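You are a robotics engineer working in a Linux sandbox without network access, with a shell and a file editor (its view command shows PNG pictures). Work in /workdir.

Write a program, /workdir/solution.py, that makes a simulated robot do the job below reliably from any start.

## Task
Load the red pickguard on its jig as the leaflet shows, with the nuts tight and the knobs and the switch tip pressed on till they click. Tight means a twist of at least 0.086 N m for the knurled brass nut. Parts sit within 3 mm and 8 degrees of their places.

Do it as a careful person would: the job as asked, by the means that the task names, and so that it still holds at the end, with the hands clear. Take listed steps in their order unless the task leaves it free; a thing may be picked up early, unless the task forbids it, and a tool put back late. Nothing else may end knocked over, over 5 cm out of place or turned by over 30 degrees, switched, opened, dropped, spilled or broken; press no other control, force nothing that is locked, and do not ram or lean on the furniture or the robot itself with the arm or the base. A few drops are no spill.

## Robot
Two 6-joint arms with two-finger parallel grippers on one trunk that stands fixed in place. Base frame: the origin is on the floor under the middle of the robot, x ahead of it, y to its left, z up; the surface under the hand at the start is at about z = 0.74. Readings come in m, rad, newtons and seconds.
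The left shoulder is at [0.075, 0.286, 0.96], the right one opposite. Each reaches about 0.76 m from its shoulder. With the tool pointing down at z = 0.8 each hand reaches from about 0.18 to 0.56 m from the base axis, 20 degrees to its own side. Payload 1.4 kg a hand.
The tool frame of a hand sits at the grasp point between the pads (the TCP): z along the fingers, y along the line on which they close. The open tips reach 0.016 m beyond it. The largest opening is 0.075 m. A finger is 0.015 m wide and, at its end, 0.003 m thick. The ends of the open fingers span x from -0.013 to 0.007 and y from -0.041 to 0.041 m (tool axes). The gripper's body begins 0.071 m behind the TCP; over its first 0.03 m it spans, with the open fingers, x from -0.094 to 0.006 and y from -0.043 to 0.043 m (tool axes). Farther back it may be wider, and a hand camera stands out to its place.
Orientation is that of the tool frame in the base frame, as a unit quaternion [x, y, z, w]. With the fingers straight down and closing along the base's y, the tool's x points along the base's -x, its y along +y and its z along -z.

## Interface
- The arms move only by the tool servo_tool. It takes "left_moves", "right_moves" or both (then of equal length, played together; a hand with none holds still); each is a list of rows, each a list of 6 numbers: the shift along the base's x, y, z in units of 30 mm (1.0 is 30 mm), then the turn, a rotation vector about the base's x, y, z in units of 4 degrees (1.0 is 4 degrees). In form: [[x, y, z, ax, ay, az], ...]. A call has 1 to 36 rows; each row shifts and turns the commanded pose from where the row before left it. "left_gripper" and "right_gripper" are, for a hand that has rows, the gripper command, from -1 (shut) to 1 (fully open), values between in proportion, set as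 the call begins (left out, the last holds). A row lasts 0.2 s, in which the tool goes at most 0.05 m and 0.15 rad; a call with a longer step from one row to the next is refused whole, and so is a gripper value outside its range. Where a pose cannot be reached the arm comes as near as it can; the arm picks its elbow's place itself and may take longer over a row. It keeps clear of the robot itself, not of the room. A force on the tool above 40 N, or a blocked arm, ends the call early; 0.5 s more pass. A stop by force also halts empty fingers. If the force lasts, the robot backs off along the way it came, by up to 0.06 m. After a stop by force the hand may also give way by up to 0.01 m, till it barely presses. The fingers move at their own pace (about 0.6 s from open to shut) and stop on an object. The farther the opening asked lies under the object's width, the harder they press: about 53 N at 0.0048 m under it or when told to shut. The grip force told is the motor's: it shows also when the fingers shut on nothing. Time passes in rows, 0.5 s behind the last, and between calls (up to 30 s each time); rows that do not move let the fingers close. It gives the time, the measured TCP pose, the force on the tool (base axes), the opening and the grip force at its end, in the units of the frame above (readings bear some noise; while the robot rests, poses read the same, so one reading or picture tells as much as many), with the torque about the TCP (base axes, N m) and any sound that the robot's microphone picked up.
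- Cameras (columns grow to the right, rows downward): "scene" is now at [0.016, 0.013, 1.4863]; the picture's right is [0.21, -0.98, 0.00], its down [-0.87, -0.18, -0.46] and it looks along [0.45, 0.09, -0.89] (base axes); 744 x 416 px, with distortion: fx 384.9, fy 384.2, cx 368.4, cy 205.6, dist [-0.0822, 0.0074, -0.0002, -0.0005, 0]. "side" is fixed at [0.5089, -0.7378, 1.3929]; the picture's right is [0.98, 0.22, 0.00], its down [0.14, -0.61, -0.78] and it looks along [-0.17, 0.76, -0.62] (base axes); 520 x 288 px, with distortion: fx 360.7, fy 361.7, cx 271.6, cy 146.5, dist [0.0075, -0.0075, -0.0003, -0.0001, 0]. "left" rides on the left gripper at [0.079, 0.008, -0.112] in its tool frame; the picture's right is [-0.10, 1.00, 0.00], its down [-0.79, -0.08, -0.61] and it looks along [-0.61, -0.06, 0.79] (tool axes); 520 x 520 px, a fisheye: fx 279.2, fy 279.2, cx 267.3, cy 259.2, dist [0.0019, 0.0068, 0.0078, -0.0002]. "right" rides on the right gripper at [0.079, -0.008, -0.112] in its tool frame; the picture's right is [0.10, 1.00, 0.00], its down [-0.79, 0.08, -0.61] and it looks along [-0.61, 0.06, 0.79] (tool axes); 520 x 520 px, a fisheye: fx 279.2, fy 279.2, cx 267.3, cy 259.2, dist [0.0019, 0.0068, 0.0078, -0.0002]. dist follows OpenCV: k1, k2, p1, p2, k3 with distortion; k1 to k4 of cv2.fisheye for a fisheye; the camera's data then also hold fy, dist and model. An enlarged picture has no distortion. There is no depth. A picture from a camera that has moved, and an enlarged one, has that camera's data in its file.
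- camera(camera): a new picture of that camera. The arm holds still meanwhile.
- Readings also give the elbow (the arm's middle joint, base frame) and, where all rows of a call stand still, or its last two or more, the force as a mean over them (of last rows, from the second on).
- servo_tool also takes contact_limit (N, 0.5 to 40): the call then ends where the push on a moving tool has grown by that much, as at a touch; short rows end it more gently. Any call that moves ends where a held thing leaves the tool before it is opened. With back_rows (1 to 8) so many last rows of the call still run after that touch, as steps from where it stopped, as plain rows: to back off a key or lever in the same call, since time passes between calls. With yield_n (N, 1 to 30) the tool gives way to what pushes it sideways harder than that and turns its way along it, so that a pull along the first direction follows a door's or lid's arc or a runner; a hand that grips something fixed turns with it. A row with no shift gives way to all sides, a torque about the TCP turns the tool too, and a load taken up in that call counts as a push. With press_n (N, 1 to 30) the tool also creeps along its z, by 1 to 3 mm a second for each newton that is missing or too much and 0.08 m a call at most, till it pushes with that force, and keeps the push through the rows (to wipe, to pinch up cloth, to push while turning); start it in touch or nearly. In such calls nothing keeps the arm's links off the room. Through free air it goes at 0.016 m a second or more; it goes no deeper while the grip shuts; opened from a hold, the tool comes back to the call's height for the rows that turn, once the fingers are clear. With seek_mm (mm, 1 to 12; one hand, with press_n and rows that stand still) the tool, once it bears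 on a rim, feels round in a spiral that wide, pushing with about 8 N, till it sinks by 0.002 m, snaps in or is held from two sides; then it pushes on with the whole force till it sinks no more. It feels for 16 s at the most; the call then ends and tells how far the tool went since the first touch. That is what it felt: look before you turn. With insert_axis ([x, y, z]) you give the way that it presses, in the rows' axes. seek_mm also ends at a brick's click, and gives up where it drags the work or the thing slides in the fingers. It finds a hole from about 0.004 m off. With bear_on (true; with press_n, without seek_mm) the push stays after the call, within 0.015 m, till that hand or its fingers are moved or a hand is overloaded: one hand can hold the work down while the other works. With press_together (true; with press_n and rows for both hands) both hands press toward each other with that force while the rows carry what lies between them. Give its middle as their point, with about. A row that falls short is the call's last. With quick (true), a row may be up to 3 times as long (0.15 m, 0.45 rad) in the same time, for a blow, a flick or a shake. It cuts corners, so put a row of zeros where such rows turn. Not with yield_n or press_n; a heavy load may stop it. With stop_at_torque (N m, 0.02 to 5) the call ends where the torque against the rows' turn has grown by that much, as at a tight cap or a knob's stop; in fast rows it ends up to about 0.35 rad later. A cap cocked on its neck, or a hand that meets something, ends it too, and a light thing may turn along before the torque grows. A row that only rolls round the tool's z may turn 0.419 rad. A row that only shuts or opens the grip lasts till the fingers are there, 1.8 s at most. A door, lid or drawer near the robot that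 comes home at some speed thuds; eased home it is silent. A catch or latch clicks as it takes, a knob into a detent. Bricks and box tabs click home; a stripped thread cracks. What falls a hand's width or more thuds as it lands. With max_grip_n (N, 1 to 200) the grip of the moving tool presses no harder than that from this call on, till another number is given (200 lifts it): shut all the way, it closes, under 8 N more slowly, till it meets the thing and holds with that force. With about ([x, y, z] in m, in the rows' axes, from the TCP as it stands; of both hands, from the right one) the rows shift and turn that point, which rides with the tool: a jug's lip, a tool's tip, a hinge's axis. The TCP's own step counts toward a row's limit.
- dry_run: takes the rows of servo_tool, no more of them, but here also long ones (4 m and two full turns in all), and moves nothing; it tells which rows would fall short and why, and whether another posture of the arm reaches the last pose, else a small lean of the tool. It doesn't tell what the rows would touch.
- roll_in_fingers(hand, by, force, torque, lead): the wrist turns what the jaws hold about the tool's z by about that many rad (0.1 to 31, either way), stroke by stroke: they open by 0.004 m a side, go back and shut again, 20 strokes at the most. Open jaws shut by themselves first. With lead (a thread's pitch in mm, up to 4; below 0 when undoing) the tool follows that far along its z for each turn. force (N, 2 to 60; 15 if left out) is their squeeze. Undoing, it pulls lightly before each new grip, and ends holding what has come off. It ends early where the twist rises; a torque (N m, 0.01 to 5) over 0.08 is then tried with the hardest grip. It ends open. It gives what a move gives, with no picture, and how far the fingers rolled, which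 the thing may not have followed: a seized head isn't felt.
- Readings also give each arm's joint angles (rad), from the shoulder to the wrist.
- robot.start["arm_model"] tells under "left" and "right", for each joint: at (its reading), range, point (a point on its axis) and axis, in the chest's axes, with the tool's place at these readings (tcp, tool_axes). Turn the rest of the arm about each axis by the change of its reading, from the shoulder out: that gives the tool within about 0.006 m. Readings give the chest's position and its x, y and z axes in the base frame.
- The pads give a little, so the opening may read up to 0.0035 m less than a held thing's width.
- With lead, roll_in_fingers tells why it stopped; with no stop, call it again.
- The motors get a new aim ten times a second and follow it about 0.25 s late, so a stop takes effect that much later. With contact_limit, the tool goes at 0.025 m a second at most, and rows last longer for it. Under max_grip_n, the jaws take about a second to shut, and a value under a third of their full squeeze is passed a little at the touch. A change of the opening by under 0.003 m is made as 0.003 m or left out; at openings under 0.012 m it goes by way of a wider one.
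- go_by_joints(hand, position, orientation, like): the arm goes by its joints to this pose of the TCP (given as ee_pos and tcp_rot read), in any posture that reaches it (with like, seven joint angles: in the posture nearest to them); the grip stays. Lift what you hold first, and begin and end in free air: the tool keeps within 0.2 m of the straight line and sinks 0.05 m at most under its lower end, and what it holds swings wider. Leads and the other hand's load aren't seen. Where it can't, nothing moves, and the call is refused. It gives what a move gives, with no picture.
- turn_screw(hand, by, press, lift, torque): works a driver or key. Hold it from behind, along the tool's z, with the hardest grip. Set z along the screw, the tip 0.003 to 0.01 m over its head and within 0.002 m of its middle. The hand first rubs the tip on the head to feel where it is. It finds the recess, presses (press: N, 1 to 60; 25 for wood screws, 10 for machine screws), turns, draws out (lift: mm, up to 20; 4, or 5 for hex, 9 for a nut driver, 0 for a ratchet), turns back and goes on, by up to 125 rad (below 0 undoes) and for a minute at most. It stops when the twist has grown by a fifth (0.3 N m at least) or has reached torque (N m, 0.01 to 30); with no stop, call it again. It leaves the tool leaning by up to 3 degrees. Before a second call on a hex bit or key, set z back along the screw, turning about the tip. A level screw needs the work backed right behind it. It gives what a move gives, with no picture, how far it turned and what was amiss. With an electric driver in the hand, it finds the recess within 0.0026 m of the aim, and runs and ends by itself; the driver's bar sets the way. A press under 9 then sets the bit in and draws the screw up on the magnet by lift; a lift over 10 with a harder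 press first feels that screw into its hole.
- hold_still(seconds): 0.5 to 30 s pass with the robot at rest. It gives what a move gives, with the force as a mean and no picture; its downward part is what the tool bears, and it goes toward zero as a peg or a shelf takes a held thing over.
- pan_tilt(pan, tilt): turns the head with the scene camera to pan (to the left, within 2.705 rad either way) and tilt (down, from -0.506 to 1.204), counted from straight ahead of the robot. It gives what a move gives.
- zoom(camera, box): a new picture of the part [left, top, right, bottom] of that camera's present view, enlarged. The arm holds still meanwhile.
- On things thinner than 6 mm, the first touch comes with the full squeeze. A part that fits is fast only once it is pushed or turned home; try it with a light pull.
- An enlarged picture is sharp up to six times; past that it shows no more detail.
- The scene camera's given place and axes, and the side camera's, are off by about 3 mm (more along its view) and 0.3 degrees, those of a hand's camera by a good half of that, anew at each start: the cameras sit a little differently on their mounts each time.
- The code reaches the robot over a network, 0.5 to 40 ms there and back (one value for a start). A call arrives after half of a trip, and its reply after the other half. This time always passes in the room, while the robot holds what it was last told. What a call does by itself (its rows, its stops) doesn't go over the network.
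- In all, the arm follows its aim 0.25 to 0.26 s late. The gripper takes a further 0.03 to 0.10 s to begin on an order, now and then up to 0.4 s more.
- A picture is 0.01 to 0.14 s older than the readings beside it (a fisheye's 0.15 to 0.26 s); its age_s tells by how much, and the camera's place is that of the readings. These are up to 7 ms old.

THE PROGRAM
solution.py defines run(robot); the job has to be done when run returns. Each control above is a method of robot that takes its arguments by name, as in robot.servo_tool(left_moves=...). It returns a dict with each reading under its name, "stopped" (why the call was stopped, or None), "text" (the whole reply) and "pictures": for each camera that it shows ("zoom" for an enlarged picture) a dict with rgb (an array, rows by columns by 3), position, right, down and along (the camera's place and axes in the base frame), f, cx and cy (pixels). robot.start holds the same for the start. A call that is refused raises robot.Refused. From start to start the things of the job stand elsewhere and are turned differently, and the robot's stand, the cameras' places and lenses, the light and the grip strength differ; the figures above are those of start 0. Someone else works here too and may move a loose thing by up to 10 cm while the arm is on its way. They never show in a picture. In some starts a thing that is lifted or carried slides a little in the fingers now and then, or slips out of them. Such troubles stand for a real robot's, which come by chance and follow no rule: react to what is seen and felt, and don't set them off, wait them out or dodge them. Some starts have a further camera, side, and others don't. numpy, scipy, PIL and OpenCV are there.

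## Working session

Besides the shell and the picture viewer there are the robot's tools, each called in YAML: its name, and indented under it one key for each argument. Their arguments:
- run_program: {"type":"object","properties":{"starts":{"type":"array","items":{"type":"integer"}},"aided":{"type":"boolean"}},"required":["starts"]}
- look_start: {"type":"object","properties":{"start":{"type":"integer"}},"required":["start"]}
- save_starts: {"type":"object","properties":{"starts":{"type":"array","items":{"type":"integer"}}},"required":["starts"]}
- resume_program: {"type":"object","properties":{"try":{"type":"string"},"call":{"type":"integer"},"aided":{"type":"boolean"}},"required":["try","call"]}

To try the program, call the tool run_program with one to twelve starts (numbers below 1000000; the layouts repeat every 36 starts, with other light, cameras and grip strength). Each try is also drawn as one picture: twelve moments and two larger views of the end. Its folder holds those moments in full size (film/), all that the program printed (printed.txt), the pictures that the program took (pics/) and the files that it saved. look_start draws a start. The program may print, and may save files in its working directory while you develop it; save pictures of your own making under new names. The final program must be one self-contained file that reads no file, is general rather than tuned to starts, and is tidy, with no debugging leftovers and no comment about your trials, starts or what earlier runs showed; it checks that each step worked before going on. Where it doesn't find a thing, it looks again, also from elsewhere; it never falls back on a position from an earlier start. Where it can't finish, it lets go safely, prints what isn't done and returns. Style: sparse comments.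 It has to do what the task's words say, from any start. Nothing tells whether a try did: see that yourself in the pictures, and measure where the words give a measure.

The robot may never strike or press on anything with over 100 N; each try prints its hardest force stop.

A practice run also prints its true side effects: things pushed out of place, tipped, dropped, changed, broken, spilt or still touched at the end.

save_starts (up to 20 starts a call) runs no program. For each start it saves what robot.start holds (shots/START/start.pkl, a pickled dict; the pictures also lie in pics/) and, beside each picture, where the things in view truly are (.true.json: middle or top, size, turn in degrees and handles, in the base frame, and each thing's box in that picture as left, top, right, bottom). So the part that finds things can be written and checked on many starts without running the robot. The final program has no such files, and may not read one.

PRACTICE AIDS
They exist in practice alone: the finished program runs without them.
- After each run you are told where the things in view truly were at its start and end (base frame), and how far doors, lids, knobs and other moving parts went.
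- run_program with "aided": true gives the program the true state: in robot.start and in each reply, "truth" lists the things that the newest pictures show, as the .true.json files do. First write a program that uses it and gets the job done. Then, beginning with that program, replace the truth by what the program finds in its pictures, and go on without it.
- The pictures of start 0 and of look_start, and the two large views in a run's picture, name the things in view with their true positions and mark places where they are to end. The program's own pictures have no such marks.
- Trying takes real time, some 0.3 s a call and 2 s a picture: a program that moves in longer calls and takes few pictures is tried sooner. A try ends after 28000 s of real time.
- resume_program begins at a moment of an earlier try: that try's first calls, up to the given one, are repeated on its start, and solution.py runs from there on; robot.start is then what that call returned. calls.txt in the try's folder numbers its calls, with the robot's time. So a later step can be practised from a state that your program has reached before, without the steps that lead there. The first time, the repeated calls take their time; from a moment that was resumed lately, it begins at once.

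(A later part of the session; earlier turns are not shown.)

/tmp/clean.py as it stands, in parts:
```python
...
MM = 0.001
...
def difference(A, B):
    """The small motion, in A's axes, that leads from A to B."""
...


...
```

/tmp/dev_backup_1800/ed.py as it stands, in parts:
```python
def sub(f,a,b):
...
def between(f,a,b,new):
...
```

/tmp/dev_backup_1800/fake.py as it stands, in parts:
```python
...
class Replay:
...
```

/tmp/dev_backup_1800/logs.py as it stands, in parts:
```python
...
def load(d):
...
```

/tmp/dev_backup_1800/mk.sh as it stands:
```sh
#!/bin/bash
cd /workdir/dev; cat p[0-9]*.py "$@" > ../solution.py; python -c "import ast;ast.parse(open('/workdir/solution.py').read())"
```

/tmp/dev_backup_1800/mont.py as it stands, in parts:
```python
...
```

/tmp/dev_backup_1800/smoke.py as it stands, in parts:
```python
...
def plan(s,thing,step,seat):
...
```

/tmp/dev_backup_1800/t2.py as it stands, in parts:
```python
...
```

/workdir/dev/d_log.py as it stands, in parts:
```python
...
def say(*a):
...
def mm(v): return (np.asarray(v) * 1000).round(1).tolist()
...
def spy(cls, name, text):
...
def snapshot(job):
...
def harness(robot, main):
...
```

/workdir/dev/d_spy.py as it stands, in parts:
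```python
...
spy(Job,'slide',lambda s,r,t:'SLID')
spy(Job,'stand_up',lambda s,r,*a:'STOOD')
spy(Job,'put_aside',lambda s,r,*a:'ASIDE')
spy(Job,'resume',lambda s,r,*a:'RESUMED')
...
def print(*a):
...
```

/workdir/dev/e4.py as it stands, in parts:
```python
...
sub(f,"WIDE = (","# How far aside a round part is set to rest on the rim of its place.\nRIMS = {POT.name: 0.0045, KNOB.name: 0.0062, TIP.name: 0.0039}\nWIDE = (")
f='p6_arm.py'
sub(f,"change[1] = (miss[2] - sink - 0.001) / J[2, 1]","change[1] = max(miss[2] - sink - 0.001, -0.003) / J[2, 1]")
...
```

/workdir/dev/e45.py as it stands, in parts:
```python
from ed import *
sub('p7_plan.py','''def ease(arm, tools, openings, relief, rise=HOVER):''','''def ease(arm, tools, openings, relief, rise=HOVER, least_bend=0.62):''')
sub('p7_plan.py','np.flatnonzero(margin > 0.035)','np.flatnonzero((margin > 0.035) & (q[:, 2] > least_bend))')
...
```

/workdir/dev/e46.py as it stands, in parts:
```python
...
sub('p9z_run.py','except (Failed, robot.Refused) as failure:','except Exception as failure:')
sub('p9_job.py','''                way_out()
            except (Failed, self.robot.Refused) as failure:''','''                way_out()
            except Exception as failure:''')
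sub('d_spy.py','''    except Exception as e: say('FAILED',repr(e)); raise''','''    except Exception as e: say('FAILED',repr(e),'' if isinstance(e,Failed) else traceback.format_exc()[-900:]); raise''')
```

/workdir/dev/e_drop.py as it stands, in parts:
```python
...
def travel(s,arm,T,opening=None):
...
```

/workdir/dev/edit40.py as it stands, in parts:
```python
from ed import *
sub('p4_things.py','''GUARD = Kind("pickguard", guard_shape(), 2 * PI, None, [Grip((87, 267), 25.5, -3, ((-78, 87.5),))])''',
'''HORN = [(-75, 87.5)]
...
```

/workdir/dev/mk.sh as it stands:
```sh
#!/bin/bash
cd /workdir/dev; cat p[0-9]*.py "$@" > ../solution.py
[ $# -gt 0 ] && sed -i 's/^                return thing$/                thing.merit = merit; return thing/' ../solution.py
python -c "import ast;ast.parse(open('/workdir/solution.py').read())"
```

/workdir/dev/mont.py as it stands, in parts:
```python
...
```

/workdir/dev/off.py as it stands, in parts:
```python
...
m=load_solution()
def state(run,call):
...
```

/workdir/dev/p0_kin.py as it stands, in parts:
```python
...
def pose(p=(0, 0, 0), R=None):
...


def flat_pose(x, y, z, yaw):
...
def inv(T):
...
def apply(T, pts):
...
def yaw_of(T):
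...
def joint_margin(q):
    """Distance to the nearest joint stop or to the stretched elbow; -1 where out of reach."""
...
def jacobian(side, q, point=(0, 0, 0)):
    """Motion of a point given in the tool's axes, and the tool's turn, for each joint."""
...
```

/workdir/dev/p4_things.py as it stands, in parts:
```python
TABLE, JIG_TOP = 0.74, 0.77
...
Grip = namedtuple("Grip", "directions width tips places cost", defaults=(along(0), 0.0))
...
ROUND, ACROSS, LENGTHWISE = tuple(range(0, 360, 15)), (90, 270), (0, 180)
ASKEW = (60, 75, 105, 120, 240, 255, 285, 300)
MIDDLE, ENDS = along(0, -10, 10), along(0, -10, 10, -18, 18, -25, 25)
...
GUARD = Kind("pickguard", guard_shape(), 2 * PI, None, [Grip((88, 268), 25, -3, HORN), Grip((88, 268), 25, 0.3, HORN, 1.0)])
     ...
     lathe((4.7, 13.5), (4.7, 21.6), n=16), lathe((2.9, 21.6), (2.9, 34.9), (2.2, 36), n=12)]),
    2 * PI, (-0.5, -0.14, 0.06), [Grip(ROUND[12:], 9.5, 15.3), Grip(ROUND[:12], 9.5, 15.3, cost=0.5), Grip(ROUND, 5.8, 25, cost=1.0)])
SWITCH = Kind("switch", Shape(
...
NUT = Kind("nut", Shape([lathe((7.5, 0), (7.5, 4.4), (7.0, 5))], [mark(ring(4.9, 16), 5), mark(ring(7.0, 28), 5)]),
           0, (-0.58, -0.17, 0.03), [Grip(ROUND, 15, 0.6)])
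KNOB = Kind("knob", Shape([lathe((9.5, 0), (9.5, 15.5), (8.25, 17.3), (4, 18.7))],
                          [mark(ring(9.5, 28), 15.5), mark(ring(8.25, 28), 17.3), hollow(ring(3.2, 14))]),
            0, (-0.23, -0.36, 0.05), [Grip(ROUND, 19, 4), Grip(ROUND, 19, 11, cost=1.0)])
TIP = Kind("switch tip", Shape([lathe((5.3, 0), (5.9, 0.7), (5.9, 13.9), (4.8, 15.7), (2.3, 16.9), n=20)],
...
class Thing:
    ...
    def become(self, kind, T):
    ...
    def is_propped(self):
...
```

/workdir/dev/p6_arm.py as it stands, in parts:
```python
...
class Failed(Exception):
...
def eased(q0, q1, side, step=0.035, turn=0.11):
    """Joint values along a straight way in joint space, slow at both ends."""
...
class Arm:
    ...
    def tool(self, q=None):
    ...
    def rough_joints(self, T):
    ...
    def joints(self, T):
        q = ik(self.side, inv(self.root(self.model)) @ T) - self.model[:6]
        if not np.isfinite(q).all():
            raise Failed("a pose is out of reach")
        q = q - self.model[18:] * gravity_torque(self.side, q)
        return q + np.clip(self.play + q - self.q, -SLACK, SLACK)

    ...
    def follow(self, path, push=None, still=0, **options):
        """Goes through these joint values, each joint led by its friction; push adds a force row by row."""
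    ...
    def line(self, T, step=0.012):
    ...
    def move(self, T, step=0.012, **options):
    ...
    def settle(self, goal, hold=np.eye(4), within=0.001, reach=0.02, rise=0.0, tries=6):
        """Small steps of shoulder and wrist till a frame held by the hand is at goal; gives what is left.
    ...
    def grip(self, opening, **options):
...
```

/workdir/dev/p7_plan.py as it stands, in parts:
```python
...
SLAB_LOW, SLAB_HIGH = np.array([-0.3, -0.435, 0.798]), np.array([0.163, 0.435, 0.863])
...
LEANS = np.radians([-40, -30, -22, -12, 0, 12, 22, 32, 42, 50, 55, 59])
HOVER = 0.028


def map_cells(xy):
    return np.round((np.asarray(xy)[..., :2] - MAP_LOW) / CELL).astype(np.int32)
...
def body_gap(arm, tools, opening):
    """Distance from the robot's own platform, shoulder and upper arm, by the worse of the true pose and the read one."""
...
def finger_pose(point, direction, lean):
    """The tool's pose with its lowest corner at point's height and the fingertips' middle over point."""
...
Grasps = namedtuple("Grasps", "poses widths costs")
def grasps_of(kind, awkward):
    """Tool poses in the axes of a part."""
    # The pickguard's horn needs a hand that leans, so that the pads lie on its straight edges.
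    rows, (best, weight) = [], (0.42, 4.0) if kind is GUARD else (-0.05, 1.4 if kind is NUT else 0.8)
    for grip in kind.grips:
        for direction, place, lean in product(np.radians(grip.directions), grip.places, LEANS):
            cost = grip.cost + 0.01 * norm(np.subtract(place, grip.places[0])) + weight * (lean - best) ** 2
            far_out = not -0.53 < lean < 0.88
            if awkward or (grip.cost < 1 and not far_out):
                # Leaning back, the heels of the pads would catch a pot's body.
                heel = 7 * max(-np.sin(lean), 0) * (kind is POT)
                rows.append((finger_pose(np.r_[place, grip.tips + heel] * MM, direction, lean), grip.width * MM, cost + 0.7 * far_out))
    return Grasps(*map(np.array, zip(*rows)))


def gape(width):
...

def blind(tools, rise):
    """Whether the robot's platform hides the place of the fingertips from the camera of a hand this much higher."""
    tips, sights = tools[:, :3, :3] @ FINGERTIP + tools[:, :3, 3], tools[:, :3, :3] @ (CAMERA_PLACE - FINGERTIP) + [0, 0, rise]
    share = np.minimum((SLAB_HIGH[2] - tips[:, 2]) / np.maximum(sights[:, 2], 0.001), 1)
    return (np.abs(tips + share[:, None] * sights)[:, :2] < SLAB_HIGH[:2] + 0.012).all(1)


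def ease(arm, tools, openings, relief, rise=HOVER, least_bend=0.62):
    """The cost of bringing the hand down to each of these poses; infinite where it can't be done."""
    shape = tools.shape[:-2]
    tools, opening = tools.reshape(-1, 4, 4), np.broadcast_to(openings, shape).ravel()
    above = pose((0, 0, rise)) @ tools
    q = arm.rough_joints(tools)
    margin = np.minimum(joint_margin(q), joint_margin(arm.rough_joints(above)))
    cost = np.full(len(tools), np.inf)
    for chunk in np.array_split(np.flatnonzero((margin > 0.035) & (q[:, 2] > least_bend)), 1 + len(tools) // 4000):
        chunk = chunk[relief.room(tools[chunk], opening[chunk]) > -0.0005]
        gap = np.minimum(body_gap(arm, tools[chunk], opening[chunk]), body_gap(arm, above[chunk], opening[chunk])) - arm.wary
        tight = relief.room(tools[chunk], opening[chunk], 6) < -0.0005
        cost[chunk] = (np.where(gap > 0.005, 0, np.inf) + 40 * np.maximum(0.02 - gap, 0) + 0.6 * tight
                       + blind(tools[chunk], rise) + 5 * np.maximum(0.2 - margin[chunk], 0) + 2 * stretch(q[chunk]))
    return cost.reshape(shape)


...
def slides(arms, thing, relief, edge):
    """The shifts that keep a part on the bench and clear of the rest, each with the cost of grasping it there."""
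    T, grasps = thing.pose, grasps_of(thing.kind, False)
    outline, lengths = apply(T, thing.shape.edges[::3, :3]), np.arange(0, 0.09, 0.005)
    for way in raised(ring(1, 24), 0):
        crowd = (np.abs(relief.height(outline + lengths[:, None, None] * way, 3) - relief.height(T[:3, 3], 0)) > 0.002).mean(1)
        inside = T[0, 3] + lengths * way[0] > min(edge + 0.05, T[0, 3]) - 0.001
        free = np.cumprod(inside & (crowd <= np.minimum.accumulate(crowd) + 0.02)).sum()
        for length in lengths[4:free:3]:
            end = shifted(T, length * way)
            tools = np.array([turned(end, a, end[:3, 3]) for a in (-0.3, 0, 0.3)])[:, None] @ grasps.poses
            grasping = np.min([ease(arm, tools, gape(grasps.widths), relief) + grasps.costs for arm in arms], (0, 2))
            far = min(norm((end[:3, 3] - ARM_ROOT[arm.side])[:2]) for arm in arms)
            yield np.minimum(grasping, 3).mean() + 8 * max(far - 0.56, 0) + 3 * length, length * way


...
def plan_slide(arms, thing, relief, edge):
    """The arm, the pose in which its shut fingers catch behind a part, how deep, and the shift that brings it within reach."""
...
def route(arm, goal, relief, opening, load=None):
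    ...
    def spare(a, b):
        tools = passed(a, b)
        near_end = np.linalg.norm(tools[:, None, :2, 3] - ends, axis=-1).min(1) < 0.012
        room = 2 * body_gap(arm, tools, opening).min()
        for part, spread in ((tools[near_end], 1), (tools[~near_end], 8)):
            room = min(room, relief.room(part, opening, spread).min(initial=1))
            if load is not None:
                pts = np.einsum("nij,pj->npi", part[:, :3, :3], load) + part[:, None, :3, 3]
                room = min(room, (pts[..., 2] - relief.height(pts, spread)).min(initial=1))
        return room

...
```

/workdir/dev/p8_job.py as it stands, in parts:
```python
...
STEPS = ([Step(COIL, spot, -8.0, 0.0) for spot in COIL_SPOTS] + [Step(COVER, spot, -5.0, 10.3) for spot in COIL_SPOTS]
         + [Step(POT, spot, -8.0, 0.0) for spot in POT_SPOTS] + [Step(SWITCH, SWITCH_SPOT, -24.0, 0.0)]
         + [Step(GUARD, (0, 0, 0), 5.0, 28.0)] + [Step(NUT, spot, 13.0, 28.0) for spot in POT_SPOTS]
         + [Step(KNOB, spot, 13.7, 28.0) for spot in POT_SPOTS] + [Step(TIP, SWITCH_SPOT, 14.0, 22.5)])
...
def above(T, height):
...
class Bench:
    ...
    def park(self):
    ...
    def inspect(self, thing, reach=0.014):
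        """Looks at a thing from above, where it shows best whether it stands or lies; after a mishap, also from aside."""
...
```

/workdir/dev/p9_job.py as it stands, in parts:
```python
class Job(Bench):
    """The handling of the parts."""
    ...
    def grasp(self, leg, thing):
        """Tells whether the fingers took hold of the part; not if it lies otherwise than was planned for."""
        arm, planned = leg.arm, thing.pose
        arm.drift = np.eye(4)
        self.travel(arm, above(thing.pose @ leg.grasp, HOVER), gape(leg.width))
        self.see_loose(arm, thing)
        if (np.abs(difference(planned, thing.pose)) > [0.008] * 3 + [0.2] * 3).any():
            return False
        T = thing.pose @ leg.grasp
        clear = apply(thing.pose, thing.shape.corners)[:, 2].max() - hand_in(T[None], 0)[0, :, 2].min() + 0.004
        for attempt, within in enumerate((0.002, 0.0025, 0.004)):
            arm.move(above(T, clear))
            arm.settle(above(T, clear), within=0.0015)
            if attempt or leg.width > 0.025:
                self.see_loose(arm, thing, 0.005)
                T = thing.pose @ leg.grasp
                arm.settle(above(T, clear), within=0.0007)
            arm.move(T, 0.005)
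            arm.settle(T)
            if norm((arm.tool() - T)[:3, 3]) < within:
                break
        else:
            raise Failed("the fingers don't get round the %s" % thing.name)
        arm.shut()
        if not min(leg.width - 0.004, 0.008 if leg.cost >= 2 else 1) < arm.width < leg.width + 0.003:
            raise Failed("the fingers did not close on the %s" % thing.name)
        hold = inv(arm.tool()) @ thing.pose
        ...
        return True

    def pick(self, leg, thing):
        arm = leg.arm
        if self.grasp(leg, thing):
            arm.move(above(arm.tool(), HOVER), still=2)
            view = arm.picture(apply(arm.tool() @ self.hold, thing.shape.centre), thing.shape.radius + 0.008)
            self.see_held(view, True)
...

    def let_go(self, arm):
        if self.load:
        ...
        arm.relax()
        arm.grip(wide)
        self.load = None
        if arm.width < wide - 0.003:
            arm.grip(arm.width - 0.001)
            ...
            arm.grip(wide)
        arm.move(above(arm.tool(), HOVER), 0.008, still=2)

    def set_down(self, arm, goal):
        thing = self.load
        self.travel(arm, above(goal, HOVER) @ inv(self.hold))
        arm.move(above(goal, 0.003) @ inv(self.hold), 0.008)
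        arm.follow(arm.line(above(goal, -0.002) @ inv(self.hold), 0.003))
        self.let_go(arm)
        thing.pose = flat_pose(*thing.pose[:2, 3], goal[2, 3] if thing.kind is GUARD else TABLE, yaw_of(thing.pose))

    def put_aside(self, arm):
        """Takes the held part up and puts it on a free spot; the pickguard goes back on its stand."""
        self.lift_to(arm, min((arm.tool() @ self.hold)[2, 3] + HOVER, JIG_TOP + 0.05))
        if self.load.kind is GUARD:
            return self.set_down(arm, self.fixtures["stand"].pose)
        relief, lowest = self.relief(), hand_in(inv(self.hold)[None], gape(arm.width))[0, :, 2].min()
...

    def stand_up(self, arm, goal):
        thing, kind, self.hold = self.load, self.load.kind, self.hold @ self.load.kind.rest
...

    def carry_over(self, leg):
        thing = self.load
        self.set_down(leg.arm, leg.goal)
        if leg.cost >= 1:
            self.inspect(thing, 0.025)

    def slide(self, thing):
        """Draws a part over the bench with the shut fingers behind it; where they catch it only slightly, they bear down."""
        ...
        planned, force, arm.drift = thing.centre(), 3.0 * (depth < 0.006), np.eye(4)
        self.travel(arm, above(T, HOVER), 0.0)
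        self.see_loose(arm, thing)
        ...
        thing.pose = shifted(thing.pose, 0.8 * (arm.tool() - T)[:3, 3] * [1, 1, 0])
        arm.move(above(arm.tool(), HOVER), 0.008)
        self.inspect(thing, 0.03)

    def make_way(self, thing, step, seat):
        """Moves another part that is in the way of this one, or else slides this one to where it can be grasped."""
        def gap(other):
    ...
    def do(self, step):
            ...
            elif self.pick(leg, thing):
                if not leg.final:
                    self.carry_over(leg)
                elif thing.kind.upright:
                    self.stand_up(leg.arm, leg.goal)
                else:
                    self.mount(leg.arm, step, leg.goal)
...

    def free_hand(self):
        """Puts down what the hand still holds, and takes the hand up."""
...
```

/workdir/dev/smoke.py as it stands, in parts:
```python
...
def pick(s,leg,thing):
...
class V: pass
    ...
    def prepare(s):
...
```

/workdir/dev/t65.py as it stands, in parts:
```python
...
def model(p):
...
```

```bash
cd /workdir/dev; python - <<'E'
from ed import *
# hover along the fingers by the platform
sub('p7_plan.py','''def blind(tools, rise):''','''def hovering(tools, rise=HOVER):
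    """Poses above these. By the robot's platform, a hand that leans away from it rises along its fingers."""
    back, lifted = -tools[..., :3, 2] * [1, 1, 0], tools.copy()
    slanted = (tools[..., 0, 3] < SLAB_HIGH[0] + 0.03) & (back[..., 0] > 0)
    lifted[..., :3, 3] += rise * ([0, 0, 1] + slanted[..., None] * back)
    return lifted


def blind(tools, rise):''')
sub('p7_plan.py','''least_bend=0.62):''','''least_bend=0.68):''')
sub('p7_plan.py','''    above = pose((0, 0, rise)) @ tools
''','''    above = hovering(tools, rise)
''')
sub('p7_plan.py','''    return Grasps(*map(np.array, zip(*rows)))''','''    if not rows:
        raise Failed("the %s can't be grasped as it lies" % kind.name)
    return Grasps(*map(np.array, zip(*rows)))''')
sub('p7_plan.py','''grasps_of(thing.kind, False)''','''grasps_of(thing.kind, thing.is_propped())''')
sub('p7_plan.py','''room = 2 * body_gap(arm, tools, opening).min()''','''room = body_gap(arm, tools, opening).min()''')
sub('p4_things.py','''[Grip(ROUND, 15, 0.6)])
KNOB''','''[Grip(ROUND, 15, 0.6), Grip(ROUND, 15, 1.8, cost=1.0)])
KNOB''')
f='p9_job.py'
sub(f,'''self.travel(arm, above(thing.pose @ leg.grasp, HOVER), gape(leg.width))''','''self.travel(arm, hovering(thing.pose @ leg.grasp), gape(leg.width))''')
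sub(f,'''        if (np.abs(difference(planned, thing.pose)) > [0.008] * 3 + [0.2] * 3).any():
            return False
        T = thing.pose @ leg.grasp
''','''        T = thing.pose @ leg.grasp
        if (np.abs(difference(planned, thing.pose)) > [0.008] * 3 + [0.2] * 3).any() or not arm.rough_joints(T)[2] > STRAIGHT:
            return False
''')
sub(f,'''            arm.move(above(T, clear))
            arm.settle(above(T, clear), within=0.0015)''','''            arm.move(hovering(T, clear))
            arm.settle(hovering(T, clear), within=0.0015)''')
sub(f,'''arm.settle(above(T, clear), within=0.0007)''','''arm.settle(hovering(T, clear), within=0.0007)''')
sub(f,'''            arm.move(above(arm.tool(), HOVER), still=2)
''','''            arm.move(hovering(arm.tool()), still=2)
''')
sub(f,'''            arm.grip(wide)
        arm.move(above(arm.tool(), HOVER), 0.008, still=2)
''','''            arm.grip(wide)
        self.rise(arm)
''')
sub(f,'''    def let_go(self, arm):''','''    def rise(self, arm):
        """Takes the empty hand up; with the elbow nearly straight, by the shoulder alone."""
        if arm.q[2] > STRAIGHT:
            return arm.move(hovering(arm.tool()), 0.008, still=2)
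        arm.follow(eased(arm.q, arm.q + np.eye(6)[1] * HOVER / jacobian(arm.side, arm.q)[2, 1], arm.side, 0.008), still=2)

    def let_go(self, arm):''')
sub(f,'''self.travel(arm, above(T, HOVER), 0.0)''','''self.travel(arm, hovering(T), 0.0)''')
sub(f,'''        arm.move(above(arm.tool(), HOVER), 0.008)
        self.inspect(thing, 0.03)''','''        self.rise(arm)
        self.inspect(thing, 0.03)''')
sub(f,'''        arm.move(above(arm.tool(), HOVER), 0.008, still=2)
        self.started = None''','''        self.rise(arm)
        self.started = None''')
between(f,'''    def set_down(self, arm, goal):''','''    def put_aside''','''    def set_down(self, arm, goal):
        """Puts the held part down; one that was lying stands from then on, if goal turns it up."""
        thing = self.load
        self.travel(arm, above(goal, HOVER) @ inv(self.hold))
        arm.move(above(goal, 0.003) @ inv(self.hold), 0.008)
        arm.follow(arm.line(above(goal, -0.002) @ inv(self.hold), 0.003))
        if goal[2, 2] < 0.7:
            self.hold = self.hold @ thing.kind.rest
            thing.become(thing.kind.upright, thing.pose)
        self.let_go(arm)
        thing.pose = flat_pose(*thing.pose[:2, 3], goal[2, 3] if thing.kind is GUARD else TABLE, yaw_of(thing.pose))

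''')
between(f,'''    def stand_up(self, arm, goal):''','''    def slide''','''    def carry_over(self, leg):
        thing = self.load
        self.set_down(leg.arm, leg.goal)
        if leg.final or leg.cost >= 1:
            self.inspect(thing, 0.014 if leg.cost < 1 else 0.025)

''')
sub(f,'''                if not leg.final:
                    self.carry_over(leg)
                elif thing.kind.upright:
                    self.stand_up(leg.arm, leg.goal)
                else:''','''                if thing.kind.upright or not leg.final:
                    self.carry_over(leg)
                else:''')
sub('p6_arm.py','''        if not np.isfinite(q).all():
            raise''','''        if not (np.isfinite(q).all() and q[2] > 0.4):
            raise''')
sub('p7_plan.py','''HOVER = 0.028
''','''HOVER = 0.028
# The elbow's bend under which the arm follows badly.
STRAIGHT = 0.6
''')
sub('d_spy.py','''spy(Job,'stand_up',lambda s,r,*a:'STOOD')
''','''spy(Job,'carry_over',lambda s,r,*a:'CARRIED')
''')
E
grep -n "stand_up" *.py | grep -v "^t[0-9]" | cut -c1-140; cat e_drop.py | head -40; cat smoke.py | head -50
```

```text
d_x9.py:25:                if leg.final: job.stand_up(leg.arm,leg.goal); print('  now',thing.kind.name)
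e42.py:108:    def stand_up(self, arm, goal):
e42.py:331:                    self.stand_up(leg.arm, leg.goal)
e42.py:393:sub(f,"spy(Job,'look_round',lambda s,r:listing(s))","spy(Job,'look_round',lambda s,r,*a:listing(s))\nspy(Job,'inspect',lambda s,r
e43.py:52:                    self.stand_up(leg.arm, leg.goal)
e43.py:59:                    self.stand_up(leg.arm, leg.goal)
e44.py:39:sub(f,"job.stand_up(leg.arm,leg.goal); job.inspect(thing);","job.stand_up(leg.arm,leg.goal);")
lib.py:1572:    def stand_up(self, arm, goal):
lib.py:1720:                self.stand_up(leg.arm, leg.goal)
old038.py:1841:    def stand_up(self, arm, goal):
old038.py:2102:                    self.stand_up(leg.arm, leg.goal)
old038.py:2276:spy(Job,'stand_up',lambda s,r,*a:'STOOD')
_travel=Job.travel
DROP={}
def travel(s,arm,T,opening=None):
    if not DROP and hasattr(s,'low'):
        rng=np.random.default_rng(int(abs(s.jig.pose[0,3])*1e8)); groups=[[0,1,2],[3,4,5],[6,7,8],[9],[10],[11,12,13],[14,15,16],[17]]
        DROP.update(rng=rng,plan=[int(rng.choice(groups[g])) for g in rng.choice(8,4,replace=False,p=np.array([1,1,1.4,1,0.5,1,1,1])/7.9)]); say('DROPPLAN',DROP['plan'])
    k=len(s.mounted)-1
    if s.load and k in DROP['plan'] and not s.failures:
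        DROP['plan'].remove(k)
        def cut(path,**o):
            del arm.follow
            n=max(1,int(len(path)*DROP['rng'].uniform(0.15,1.0)))
            arm.follow(path[:n]); at=arm.tool()@s.hold; arm.grip(min(arm.width+0.012,0.075)); arm.grip(0)
            arm.follow(path[n:n+2] or path[-1:])
            arm.stop='left the tool'; print('DROP',s.load.name,mm(at[:3,3]),n,len(path)); return False
        arm.follow=cut
    return _travel(s,arm,T,opening)
Job.travel=travel
# ideal kinematic robot, vision switched off: checks the code paths and the planner on true layouts
from fake import *
import time,os
from t2 import truth
from scipy.spatial.transform import Rotation
m=load_solution(); m.green_beside=lambda *a:False
class R:
    fake=True
    class Refused(Exception): pass
    def __init__(s,st):
        s.start=pickle.load(open(f'../shots/{st}/start.pkl','rb')); s.t=0; s.w={k:0.075 for k in m.SIDES}; s.tw=0; s.turn=0
        s.T={k:m.pose(s.start[k+'_ee_pos'],Rotation.from_quat(s.start[k+'_tcp_rot']).as_matrix()) for k in m.SIDES}
    def reply(s):
        r=dict(time=s.t,stopped=None,text='',pictures={},heard='snap')
        for k in m.SIDES:
            q=m.ik(k,s.T[k]); assert np.isfinite(q).all()
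            j=q*([-1,1,1,1,1,1] if k=='left' else [1,1,1,1,-1,-1])+[0,0,0,0,np.pi/2,0]
            r.update({k+'_joint angles':np.insert(j,2,0),k+'_ee_pos':s.T[k][:3,3].copy(),k+'_tcp_rot':Rotation.from_matrix(s.T[k][:3,:3]).as_quat(),k+'_width':s.w[k],k+'_moment':[0,0,max(0,s.turn-36)*0.19],k+'_ft_force':[0,0,0]})
        return r
    def go_by_joints(s,hand,position,orientation): s.t+=0.7; s.T[hand]=m.pose(position,Rotation.from_quat(orientation).as_matrix()); return s.reply()
    def servo_tool(s,**kw):
        for k in m.SIDES:
            if k+'_gripper' in kw: s.w[k]=(kw[k+'_gripper']+1)*0.0375 or s.width; s.t+=0.5
            for row in kw.get(k+'_moves',[]):
                assert m.norm(row[:3])*.03<=.05 and m.norm(row[3:])*np.radians(4)<=.15
                s.T[k]=m.pose(s.T[k][:3,3]+np.array(row[:3])*.03,m.rot(np.radians(4)*np.array(row[3:]))@s.T[k][:3,:3]); s.t+=0.2
                if s.w[k]==0.015 and s.screw: s.turn-=row[5]*np.radians(4)
        s.t+=0.5; return s.reply()
K={'coil':m.COIL,'cover':m.COVER,'potentiometer':m.POT,'switch':m.SWITCH,'nut':m.NUT,'knob':m.KNOB,'pickguard':m.GUARD}
def layout(job,st):
    TR=truth(st); g=[t for t in TR if 'guard' in t['name']][0]
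    job.jig=m.Thing(m.JIG,m.flat_pose(g['centre'][0],g['centre'][1]-0.24,m.JIG_TOP,0)); job.mounted=[job.jig]
    if os.path.exists(f'lay/{st}.pkl'): D=pickle.load(open(f'lay/{st}.pkl','rb')); job.jig.pose=D['J']
    KN={k.name:k for k in m.KINDS}; job.scene_error=np.eye(4); J=job.jig.pose; job.lay_out(J)
    for t in TR:
        k=K.get(t['name'].split()[-1])
        if k is None: continue
        T=m.flat_pose(*t['centre'][:2],t['foot_top_z'][0],np.radians(t['yaw']+(90 if k is m.GUARD else 0)))
        if k is m.POT: T=T@m.pose((-0.003,0,0))
        job.loose.append(m.Thing(k,T))
        if k is m.GUARD: job.fixtures['stand']=m.Thing(m.STAND,T)
    job.fixtures['leaflet']=m.Thing(m.LEAFLET,J@m.pose((0.16,0,-0.03))); job.fixtures['bar']=m.Thing(m.BAR,J@m.flat_pose(-0.17,-0.235,-0.03,np.pi/2))
    rng=np.random.default_rng(st)
    if os.path.exists(f'lay/{st}.pkl'):
        job.loose=[m.Thing(KN[n],T) for n,T in D['loose']]; job.fixtures={n:m.Thing(KN[n],T) for n,T in D['fix'].items()}
    for name in job.missing():
        k=m.LYING_TIP if 'tip' in name else [k for k in m.PARTS if k.name==name][0]; rel=job.relief()
        while 1:
            p=np.r_[rng.uniform(J[:2,3]+[-0.2,-0.37],J[:2,3]+[0.15,-0.13]),m.TABLE]
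            if rel.height(p[None],22)[0]<0.742 and p[0]>0.2: break
```

```bash
cd /workdir/dev; cat > e_near.py <<'E'
def test(robot):
    job=Job(robot); job.prepare()
    for thing in [t for t in sorted(job.loose,key=lambda t:t.pose[0,3]) if t.pose[0,3]<0.21]:
        step=next(step for step in STEPS if step.kind.name==thing.name); job.failures=job.arms[0].wary=job.arms[1].wary=0
        seat=job.jig.pose@flat_pose(step.spot[0]*MM,step.spot[1]*MM,step.seat*MM,np.radians(step.spot[2])); snapshot(job); say('STEP',thing.name)
        for i in range(6):
            try:
                if job.failures: job.free_hand(); job.inspect(thing)
                leg=job.plan(thing,step,seat)
                if leg is None: job.make_way(thing,step,seat)
                elif job.pick(leg,thing):
                    if leg.final: job.put_aside(leg.arm)
                    else: job.carry_over(leg)
                    print('GOT',thing.name,i); break
            except Failed as e:
                print('Trouble',e); job.failures+=1
                if thing not in job.loose: break
    job.park()
def run(robot): harness(robot,test)
E
./mk.sh; timeout 500 python -u smoke.py 0 2>&1 | tail -5 | cut -c1-200; ./mk.sh d_log.py d_spy.py e_near.py
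```

```text
Traceback (most recent call last):
  File "/workdir/dev/smoke.py", line 82, in <module>
    m.TAP=m.Tap(R(st)); m.TAP._r.screw=False; job=m.Job(m.TAP); t0=time.time(); m.LINES.append('')
          ^^^^^
AttributeError: module 'sol' has no attribute 'Tap'. Did you mean: 'TIP'?
```

```bash
cd /workdir/dev; timeout 550 python -u smoke.py 0 2>&1 | tail -5 | cut -c1-300
```

```text
(i)583 Trouble: the nut is out of reach
(i)586 Trouble: the nut is out of reach
FAILED the nut is out of reach

sim 1161 cpu 373 calls 588
```

```bash
cd /workdir/dev; cat > t81.py <<'E'
from off import *
import sys,glob
D=pickle.load(open('lay/0.pkl','rb')); print([(n,m.mm(T[:3,3])) for n,T in D['loose'] if T[0,3]<0.22],m.mm(D['fix']['bar'][:3,3]),m.mm(D['J'][:3,3]))
for run in ('042_start180','041_start144','039_start108','038_start72'):
    R=Replay(run); k=sorted(R.d['saved'])[0]; R,job=state(run,k)
    near=[t for t in job.loose if t.pose[0,3]<0.21]
    print(run,k,m.mm(job.jig.pose[:3,3]),[(t.name,m.mm(t.pose[:3,3])) for t in near],m.mm(job.fixtures['bar'].pose[:3,3]), [m.mm(a.model[6:9]) for a in job.arms])
    for t in near:
        step=next(s for s in m.STEPS if s.kind.name==t.name); seat=job.jig.pose@m.flat_pose(step.spot[0]*m.MM,step.spot[1]*m.MM,step.seat*m.MM,np.radians(step.spot[2]))
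        t0=time.time(); leg=job.plan(t,step,seat)
        print('  ',t.name,leg and (leg.arm.side,round(leg.cost,2),leg.final,'lean %.0f'%np.degrees(np.arcsin(-leg.grasp[2,0])),m.mm(m.body_gap(leg.arm,(t.pose@leg.grasp)[None],m.gape(leg.width)))),round(time.time()-t0,1))
E
python t81.py
```

```text
[('switch', [194.2, 397.2, 740.0]), ('nut', [192.4, -30.6, 740.0]), ('pot', [180.0, -272.0, 740.0]), ('nut', [170.0, -149.0, 740.0])] [203.6, -149.7, 740.0] [371.7, 86.3, 770.0]
042_start180 83 [379.8, 86.6, 770.0] [('switch', [202.4, 405.0, 740.0]), ('nut', [200.5, -30.1, 740.0]), ('pot', [189.4, -271.8, 740.0]), ('nut', [175.5, -148.3, 740.0])] [211.3, -149.0, 740.0] [[19.2, 1.3, -0.2], [3.7, 3.4, -1.0]]
   switch ('left', np.float64(0.59), False, 'lean -22', [38.8]) 1.5
   nut ('right', np.float64(0.16), True, 'lean -22', [11.3]) 3.1
   pot ('right', np.float64(0.18), False, 'lean -30', [23.0]) 7.2
   nut ('right', np.float64(1.04), False, 'lean -12', [9.1]) 4.6
041_start144 83 [368.5, 85.0, 770.0] [('switch', [189.4, 402.3, 740.0]), ('nut', [189.8, -32.7, 740.0]), ('pot', [179.7, -274.1, 740.0]), ('nut', [165.1, -151.0, 740.0])] [201.0, -151.5, 740.0] [[7.0, -1.4, -1.4], [-5.2, 0.8, -1.7]]
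   switch ('left', np.float64(0.68), False, 'lean -30', [26.4]) 1.6
   nut None 0.5
   pot ('right', np.float64(0.09), False, 'lean -22', [19.1]) 5.0
   nut ('right', np.float64(1.04), False, 'lean -12', [7.3]) 2.9
039_start108 84 [371.3, 86.8, 770.0] [('switch', [192.8, 404.6, 740.0]), ('nut', [192.3, -30.5, 740.0]), ('pot', [182.3, -272.3, 740.0])] [203.1, -149.5, 740.0] [[10.2, 1.4, -0.9], [-3.0, 2.6, -1.7]]
   switch ('left', np.float64(0.59), False, 'lean -22', [29.6]) 1.3
   nut ('right', np.float64(0.16), True, 'lean -22', [7.1]) 1.6
   pot ('right', np.float64(0.18), True, 'lean -30', [8.1]) 0.2
038_start72 71 [365.4, 86.3, 770.0] [('pot', [178.2, -273.1, 740.0]), ('switch', [184.7, 403.7, 740.0])] [198.4, -150.7, 740.0] [[3.3, -0.0, -0.9], [-7.0, 0.6, -1.3]]
   pot ('right', np.float64(0.59), True, 'lean -22', [19.2]) 4.0
   switch ('left', np.float64(0.68), False, 'lean -30', [21.9]) 0.9
```

```bash
cd /workdir/dev; cat > t82.py <<'E'
from off import *
R,job=state('041_start144',83)
job.loose=[t for t in job.loose if t.name in('nut','knob','switch tip')]
nut=[t for t in job.loose if t.name=='nut' and abs(t.pose[1,3]+0.033)<0.01][0]
relief=job.relief(nut); P=nut.pose[:3,3]
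for arm in job.arms:
    rows=[]
    for d in np.radians(np.arange(0,360,5)):
        for l in np.radians(np.arange(-70,62,3)):
            rows.append((d,l,m.finger_pose(P+[0,0,0.0006],d,l)))
    T=np.array([r[2] for r in rows]); q=arm.rough_joints(T); mar=m.joint_margin(q)
    k=np.flatnonzero(mar>0.0); print(arm.side,len(k))
    for op in (0.0275,):
        room=relief.room(T[k],op); gap=m.body_gap(arm,T[k],op); ab=m.hovering(T[k]); gap2=m.body_gap(arm,ab,op); mar2=m.joint_margin(arm.rough_joints(ab))
        score=np.minimum.reduce([room+0.0005+0.005,gap-0.002,mar[k]/10])
        for i in np.argsort(-score)[:6]:
            print(op,'dir %.0f lean %.0f'%(np.degrees(rows[k[i]][0]),np.degrees(rows[k[i]][1])),'room %.1f gap %.1f gap_above %.1f margin %.2f %.2f'%(room[i]*1e3,gap[i]*1e3,gap2[i]*1e3,mar[k[i]],mar2[i]),q[k[i]].round(2))
step=next(s for s in m.STEPS if s.kind.name=='nut'); seat=job.jig.pose@m.flat_pose(step.spot[0]*m.MM,step.spot[1]*m.MM,step.seat*m.MM,np.radians(step.spot[2]))
leg=job.plan(nut,step,seat); print(leg and leg.cost)
t0=time.time(); arm,T,depth,shift=m.plan_slide(job.arms,nut,relief,job.low[0]); print(arm.side,m.mm(m.apply(T,m.FINGERTIP)-P),m.mm(depth),m.mm(shift),time.time()-t0)
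E
python t82.py
```

```text
left 1827
0.0275 dir 55 lean -19 room 0.6 gap 8.3 gap_above 16.1 margin 0.44 0.38 [-1.1  1.   1.3  1.1 -0.2  0.5]
0.0275 dir 55 lean -22 room 0.6 gap 10.8 gap_above 19.4 margin 0.40 0.30 [-1.1  1.1  1.2  1.1 -0.2  0.5]
0.0275 dir 55 lean -25 room -1.1 gap 12.1 gap_above 20.4 margin 0.33 0.22 [-1.1  1.1  1.2  1.2 -0.2  0.5]
0.0275 dir 50 lean -25 room -1.1 gap 7.4 gap_above 16.7 margin 0.30 0.18 [-1.1  1.1  1.1  1.2 -0.2  0.4]
0.0275 dir 55 lean -16 room 0.6 gap 5.4 gap_above 12.0 margin 0.48 0.44 [-1.1  1.   1.4  1.  -0.1  0.5]
0.0275 dir 50 lean -22 room 0.6 gap 5.3 gap_above 13.6 margin 0.38 0.27 [-1.1  1.1  1.2  1.2 -0.2  0.4]
right 1966
0.0275 dir 50 lean -22 room 0.6 gap 9.7 gap_above 17.7 margin 0.63 0.67 [ 0.7  0.6  2.2  0.4  0.4 -1.4]
0.0275 dir 55 lean -22 room 0.6 gap 13.0 gap_above 23.2 margin 0.72 0.76 [ 0.7  0.6  2.2  0.5  0.4 -1.3]
0.0275 dir 55 lean -16 room 0.6 gap 9.0 gap_above 15.3 margin 0.66 0.69 [ 0.8  0.6  2.2  0.4  0.3 -1.4]
0.0275 dir 55 lean -19 room 0.6 gap 11.9 gap_above 19.6 margin 0.69 0.72 [ 0.8  0.6  2.2  0.4  0.4 -1.4]
0.0275 dir 50 lean -19 room 0.6 gap 7.1 gap_above 14.1 margin 0.60 0.64 [ 0.8  0.6  2.2  0.4  0.4 -1.5]
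0.0275 dir 55 lean -25 room -1.1 gap 14.6 gap_above 24.3 margin 0.75 0.79 [ 0.7  0.6  2.2  0.5  0.5 -1.3]
None
right [-18.6, 8.8, 4.8] 4.5 [62.8, -16.8, 0.0] 32.01562786102295
```

```bash
cd /workdir/dev; python - <<'E'
from ed import *
f='p4_things.py'
sub(f,'''ASKEW = (60''','''FINE, ASKEW = tuple(range(0, 360, 5)), (60''')
sub(f,'''Grip(ROUND, 15, 1.8, cost=1.0)''','''Grip(FINE, 15, 1.6, cost=1.2)''')
sub(f,'''Grip(ROUND, 19, 11, cost=1.0)''','''Grip(FINE, 19, 11, cost=1.2)''')
sub(f,'''Grip(ROUND, 5.8, 25, cost=1.0)''','''Grip(FINE, 5.8, 25, cost=1.2)''')
E
./mk.sh d_log.py d_spy.py e_near.py; python t81.py | grep -v "^\[("
```

```text
042_start180 83 [379.8, 86.6, 770.0] [('switch', [202.4, 405.0, 740.0]), ('nut', [200.5, -30.1, 740.0]), ('pot', [189.4, -271.8, 740.0]), ('nut', [175.5, -148.3, 740.0])] [211.3, -149.0, 740.0] [[19.2, 1.3, -0.2], [3.7, 3.4, -1.0]]
   switch ('left', np.float64(0.59), False, 'lean -22', [38.8]) 1.5
   nut ('right', np.float64(0.16), True, 'lean -22', [11.3]) 3.1
   pot ('right', np.float64(0.18), False, 'lean -30', [23.0]) 5.0
   nut ('right', np.float64(1.24), False, 'lean -12', [8.9]) 2.3
041_start144 83 [368.5, 85.0, 770.0] [('switch', [189.4, 402.3, 740.0]), ('nut', [189.8, -32.7, 740.0]), ('pot', [179.7, -274.1, 740.0]), ('nut', [165.1, -151.0, 740.0])] [201.0, -151.5, 740.0] [[7.0, -1.4, -1.4], [-5.2, 0.8, -1.7]]
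   switch ('left', np.float64(0.68), False, 'lean -30', [26.4]) 1.5
   nut ('right', np.float64(1.36), False, 'lean -22', [14.0]) 3.6
   pot ('right', np.float64(0.09), False, 'lean -22', [19.1]) 6.7
   nut ('right', np.float64(1.24), False, 'lean -12', [7.3]) 2.2
039_start108 84 [371.3, 86.8, 770.0] [('switch', [192.8, 404.6, 740.0]), ('nut', [192.3, -30.5, 740.0]), ('pot', [182.3, -272.3, 740.0])] [203.1, -149.5, 740.0] [[10.2, 1.4, -0.9], [-3.0, 2.6, -1.7]]
   switch ('left', np.float64(0.59), False, 'lean -22', [29.6]) 0.9
   nut ('right', np.float64(0.16), True, 'lean -22', [7.1]) 1.6
   pot ('right', np.float64(0.18), True, 'lean -30', [8.1]) 0.2
038_start72 71 [365.4, 86.3, 770.0] [('pot', [178.2, -273.1, 740.0]), ('switch', [184.7, 403.7, 740.0])] [198.4, -150.7, 740.0] [[3.3, -0.0, -0.9], [-7.0, 0.6, -1.3]]
   pot ('right', np.float64(0.59), True, 'lean -22', [19.2]) 3.9
   switch ('left', np.float64(0.68), False, 'lean -30', [21.9]) 0.9
```

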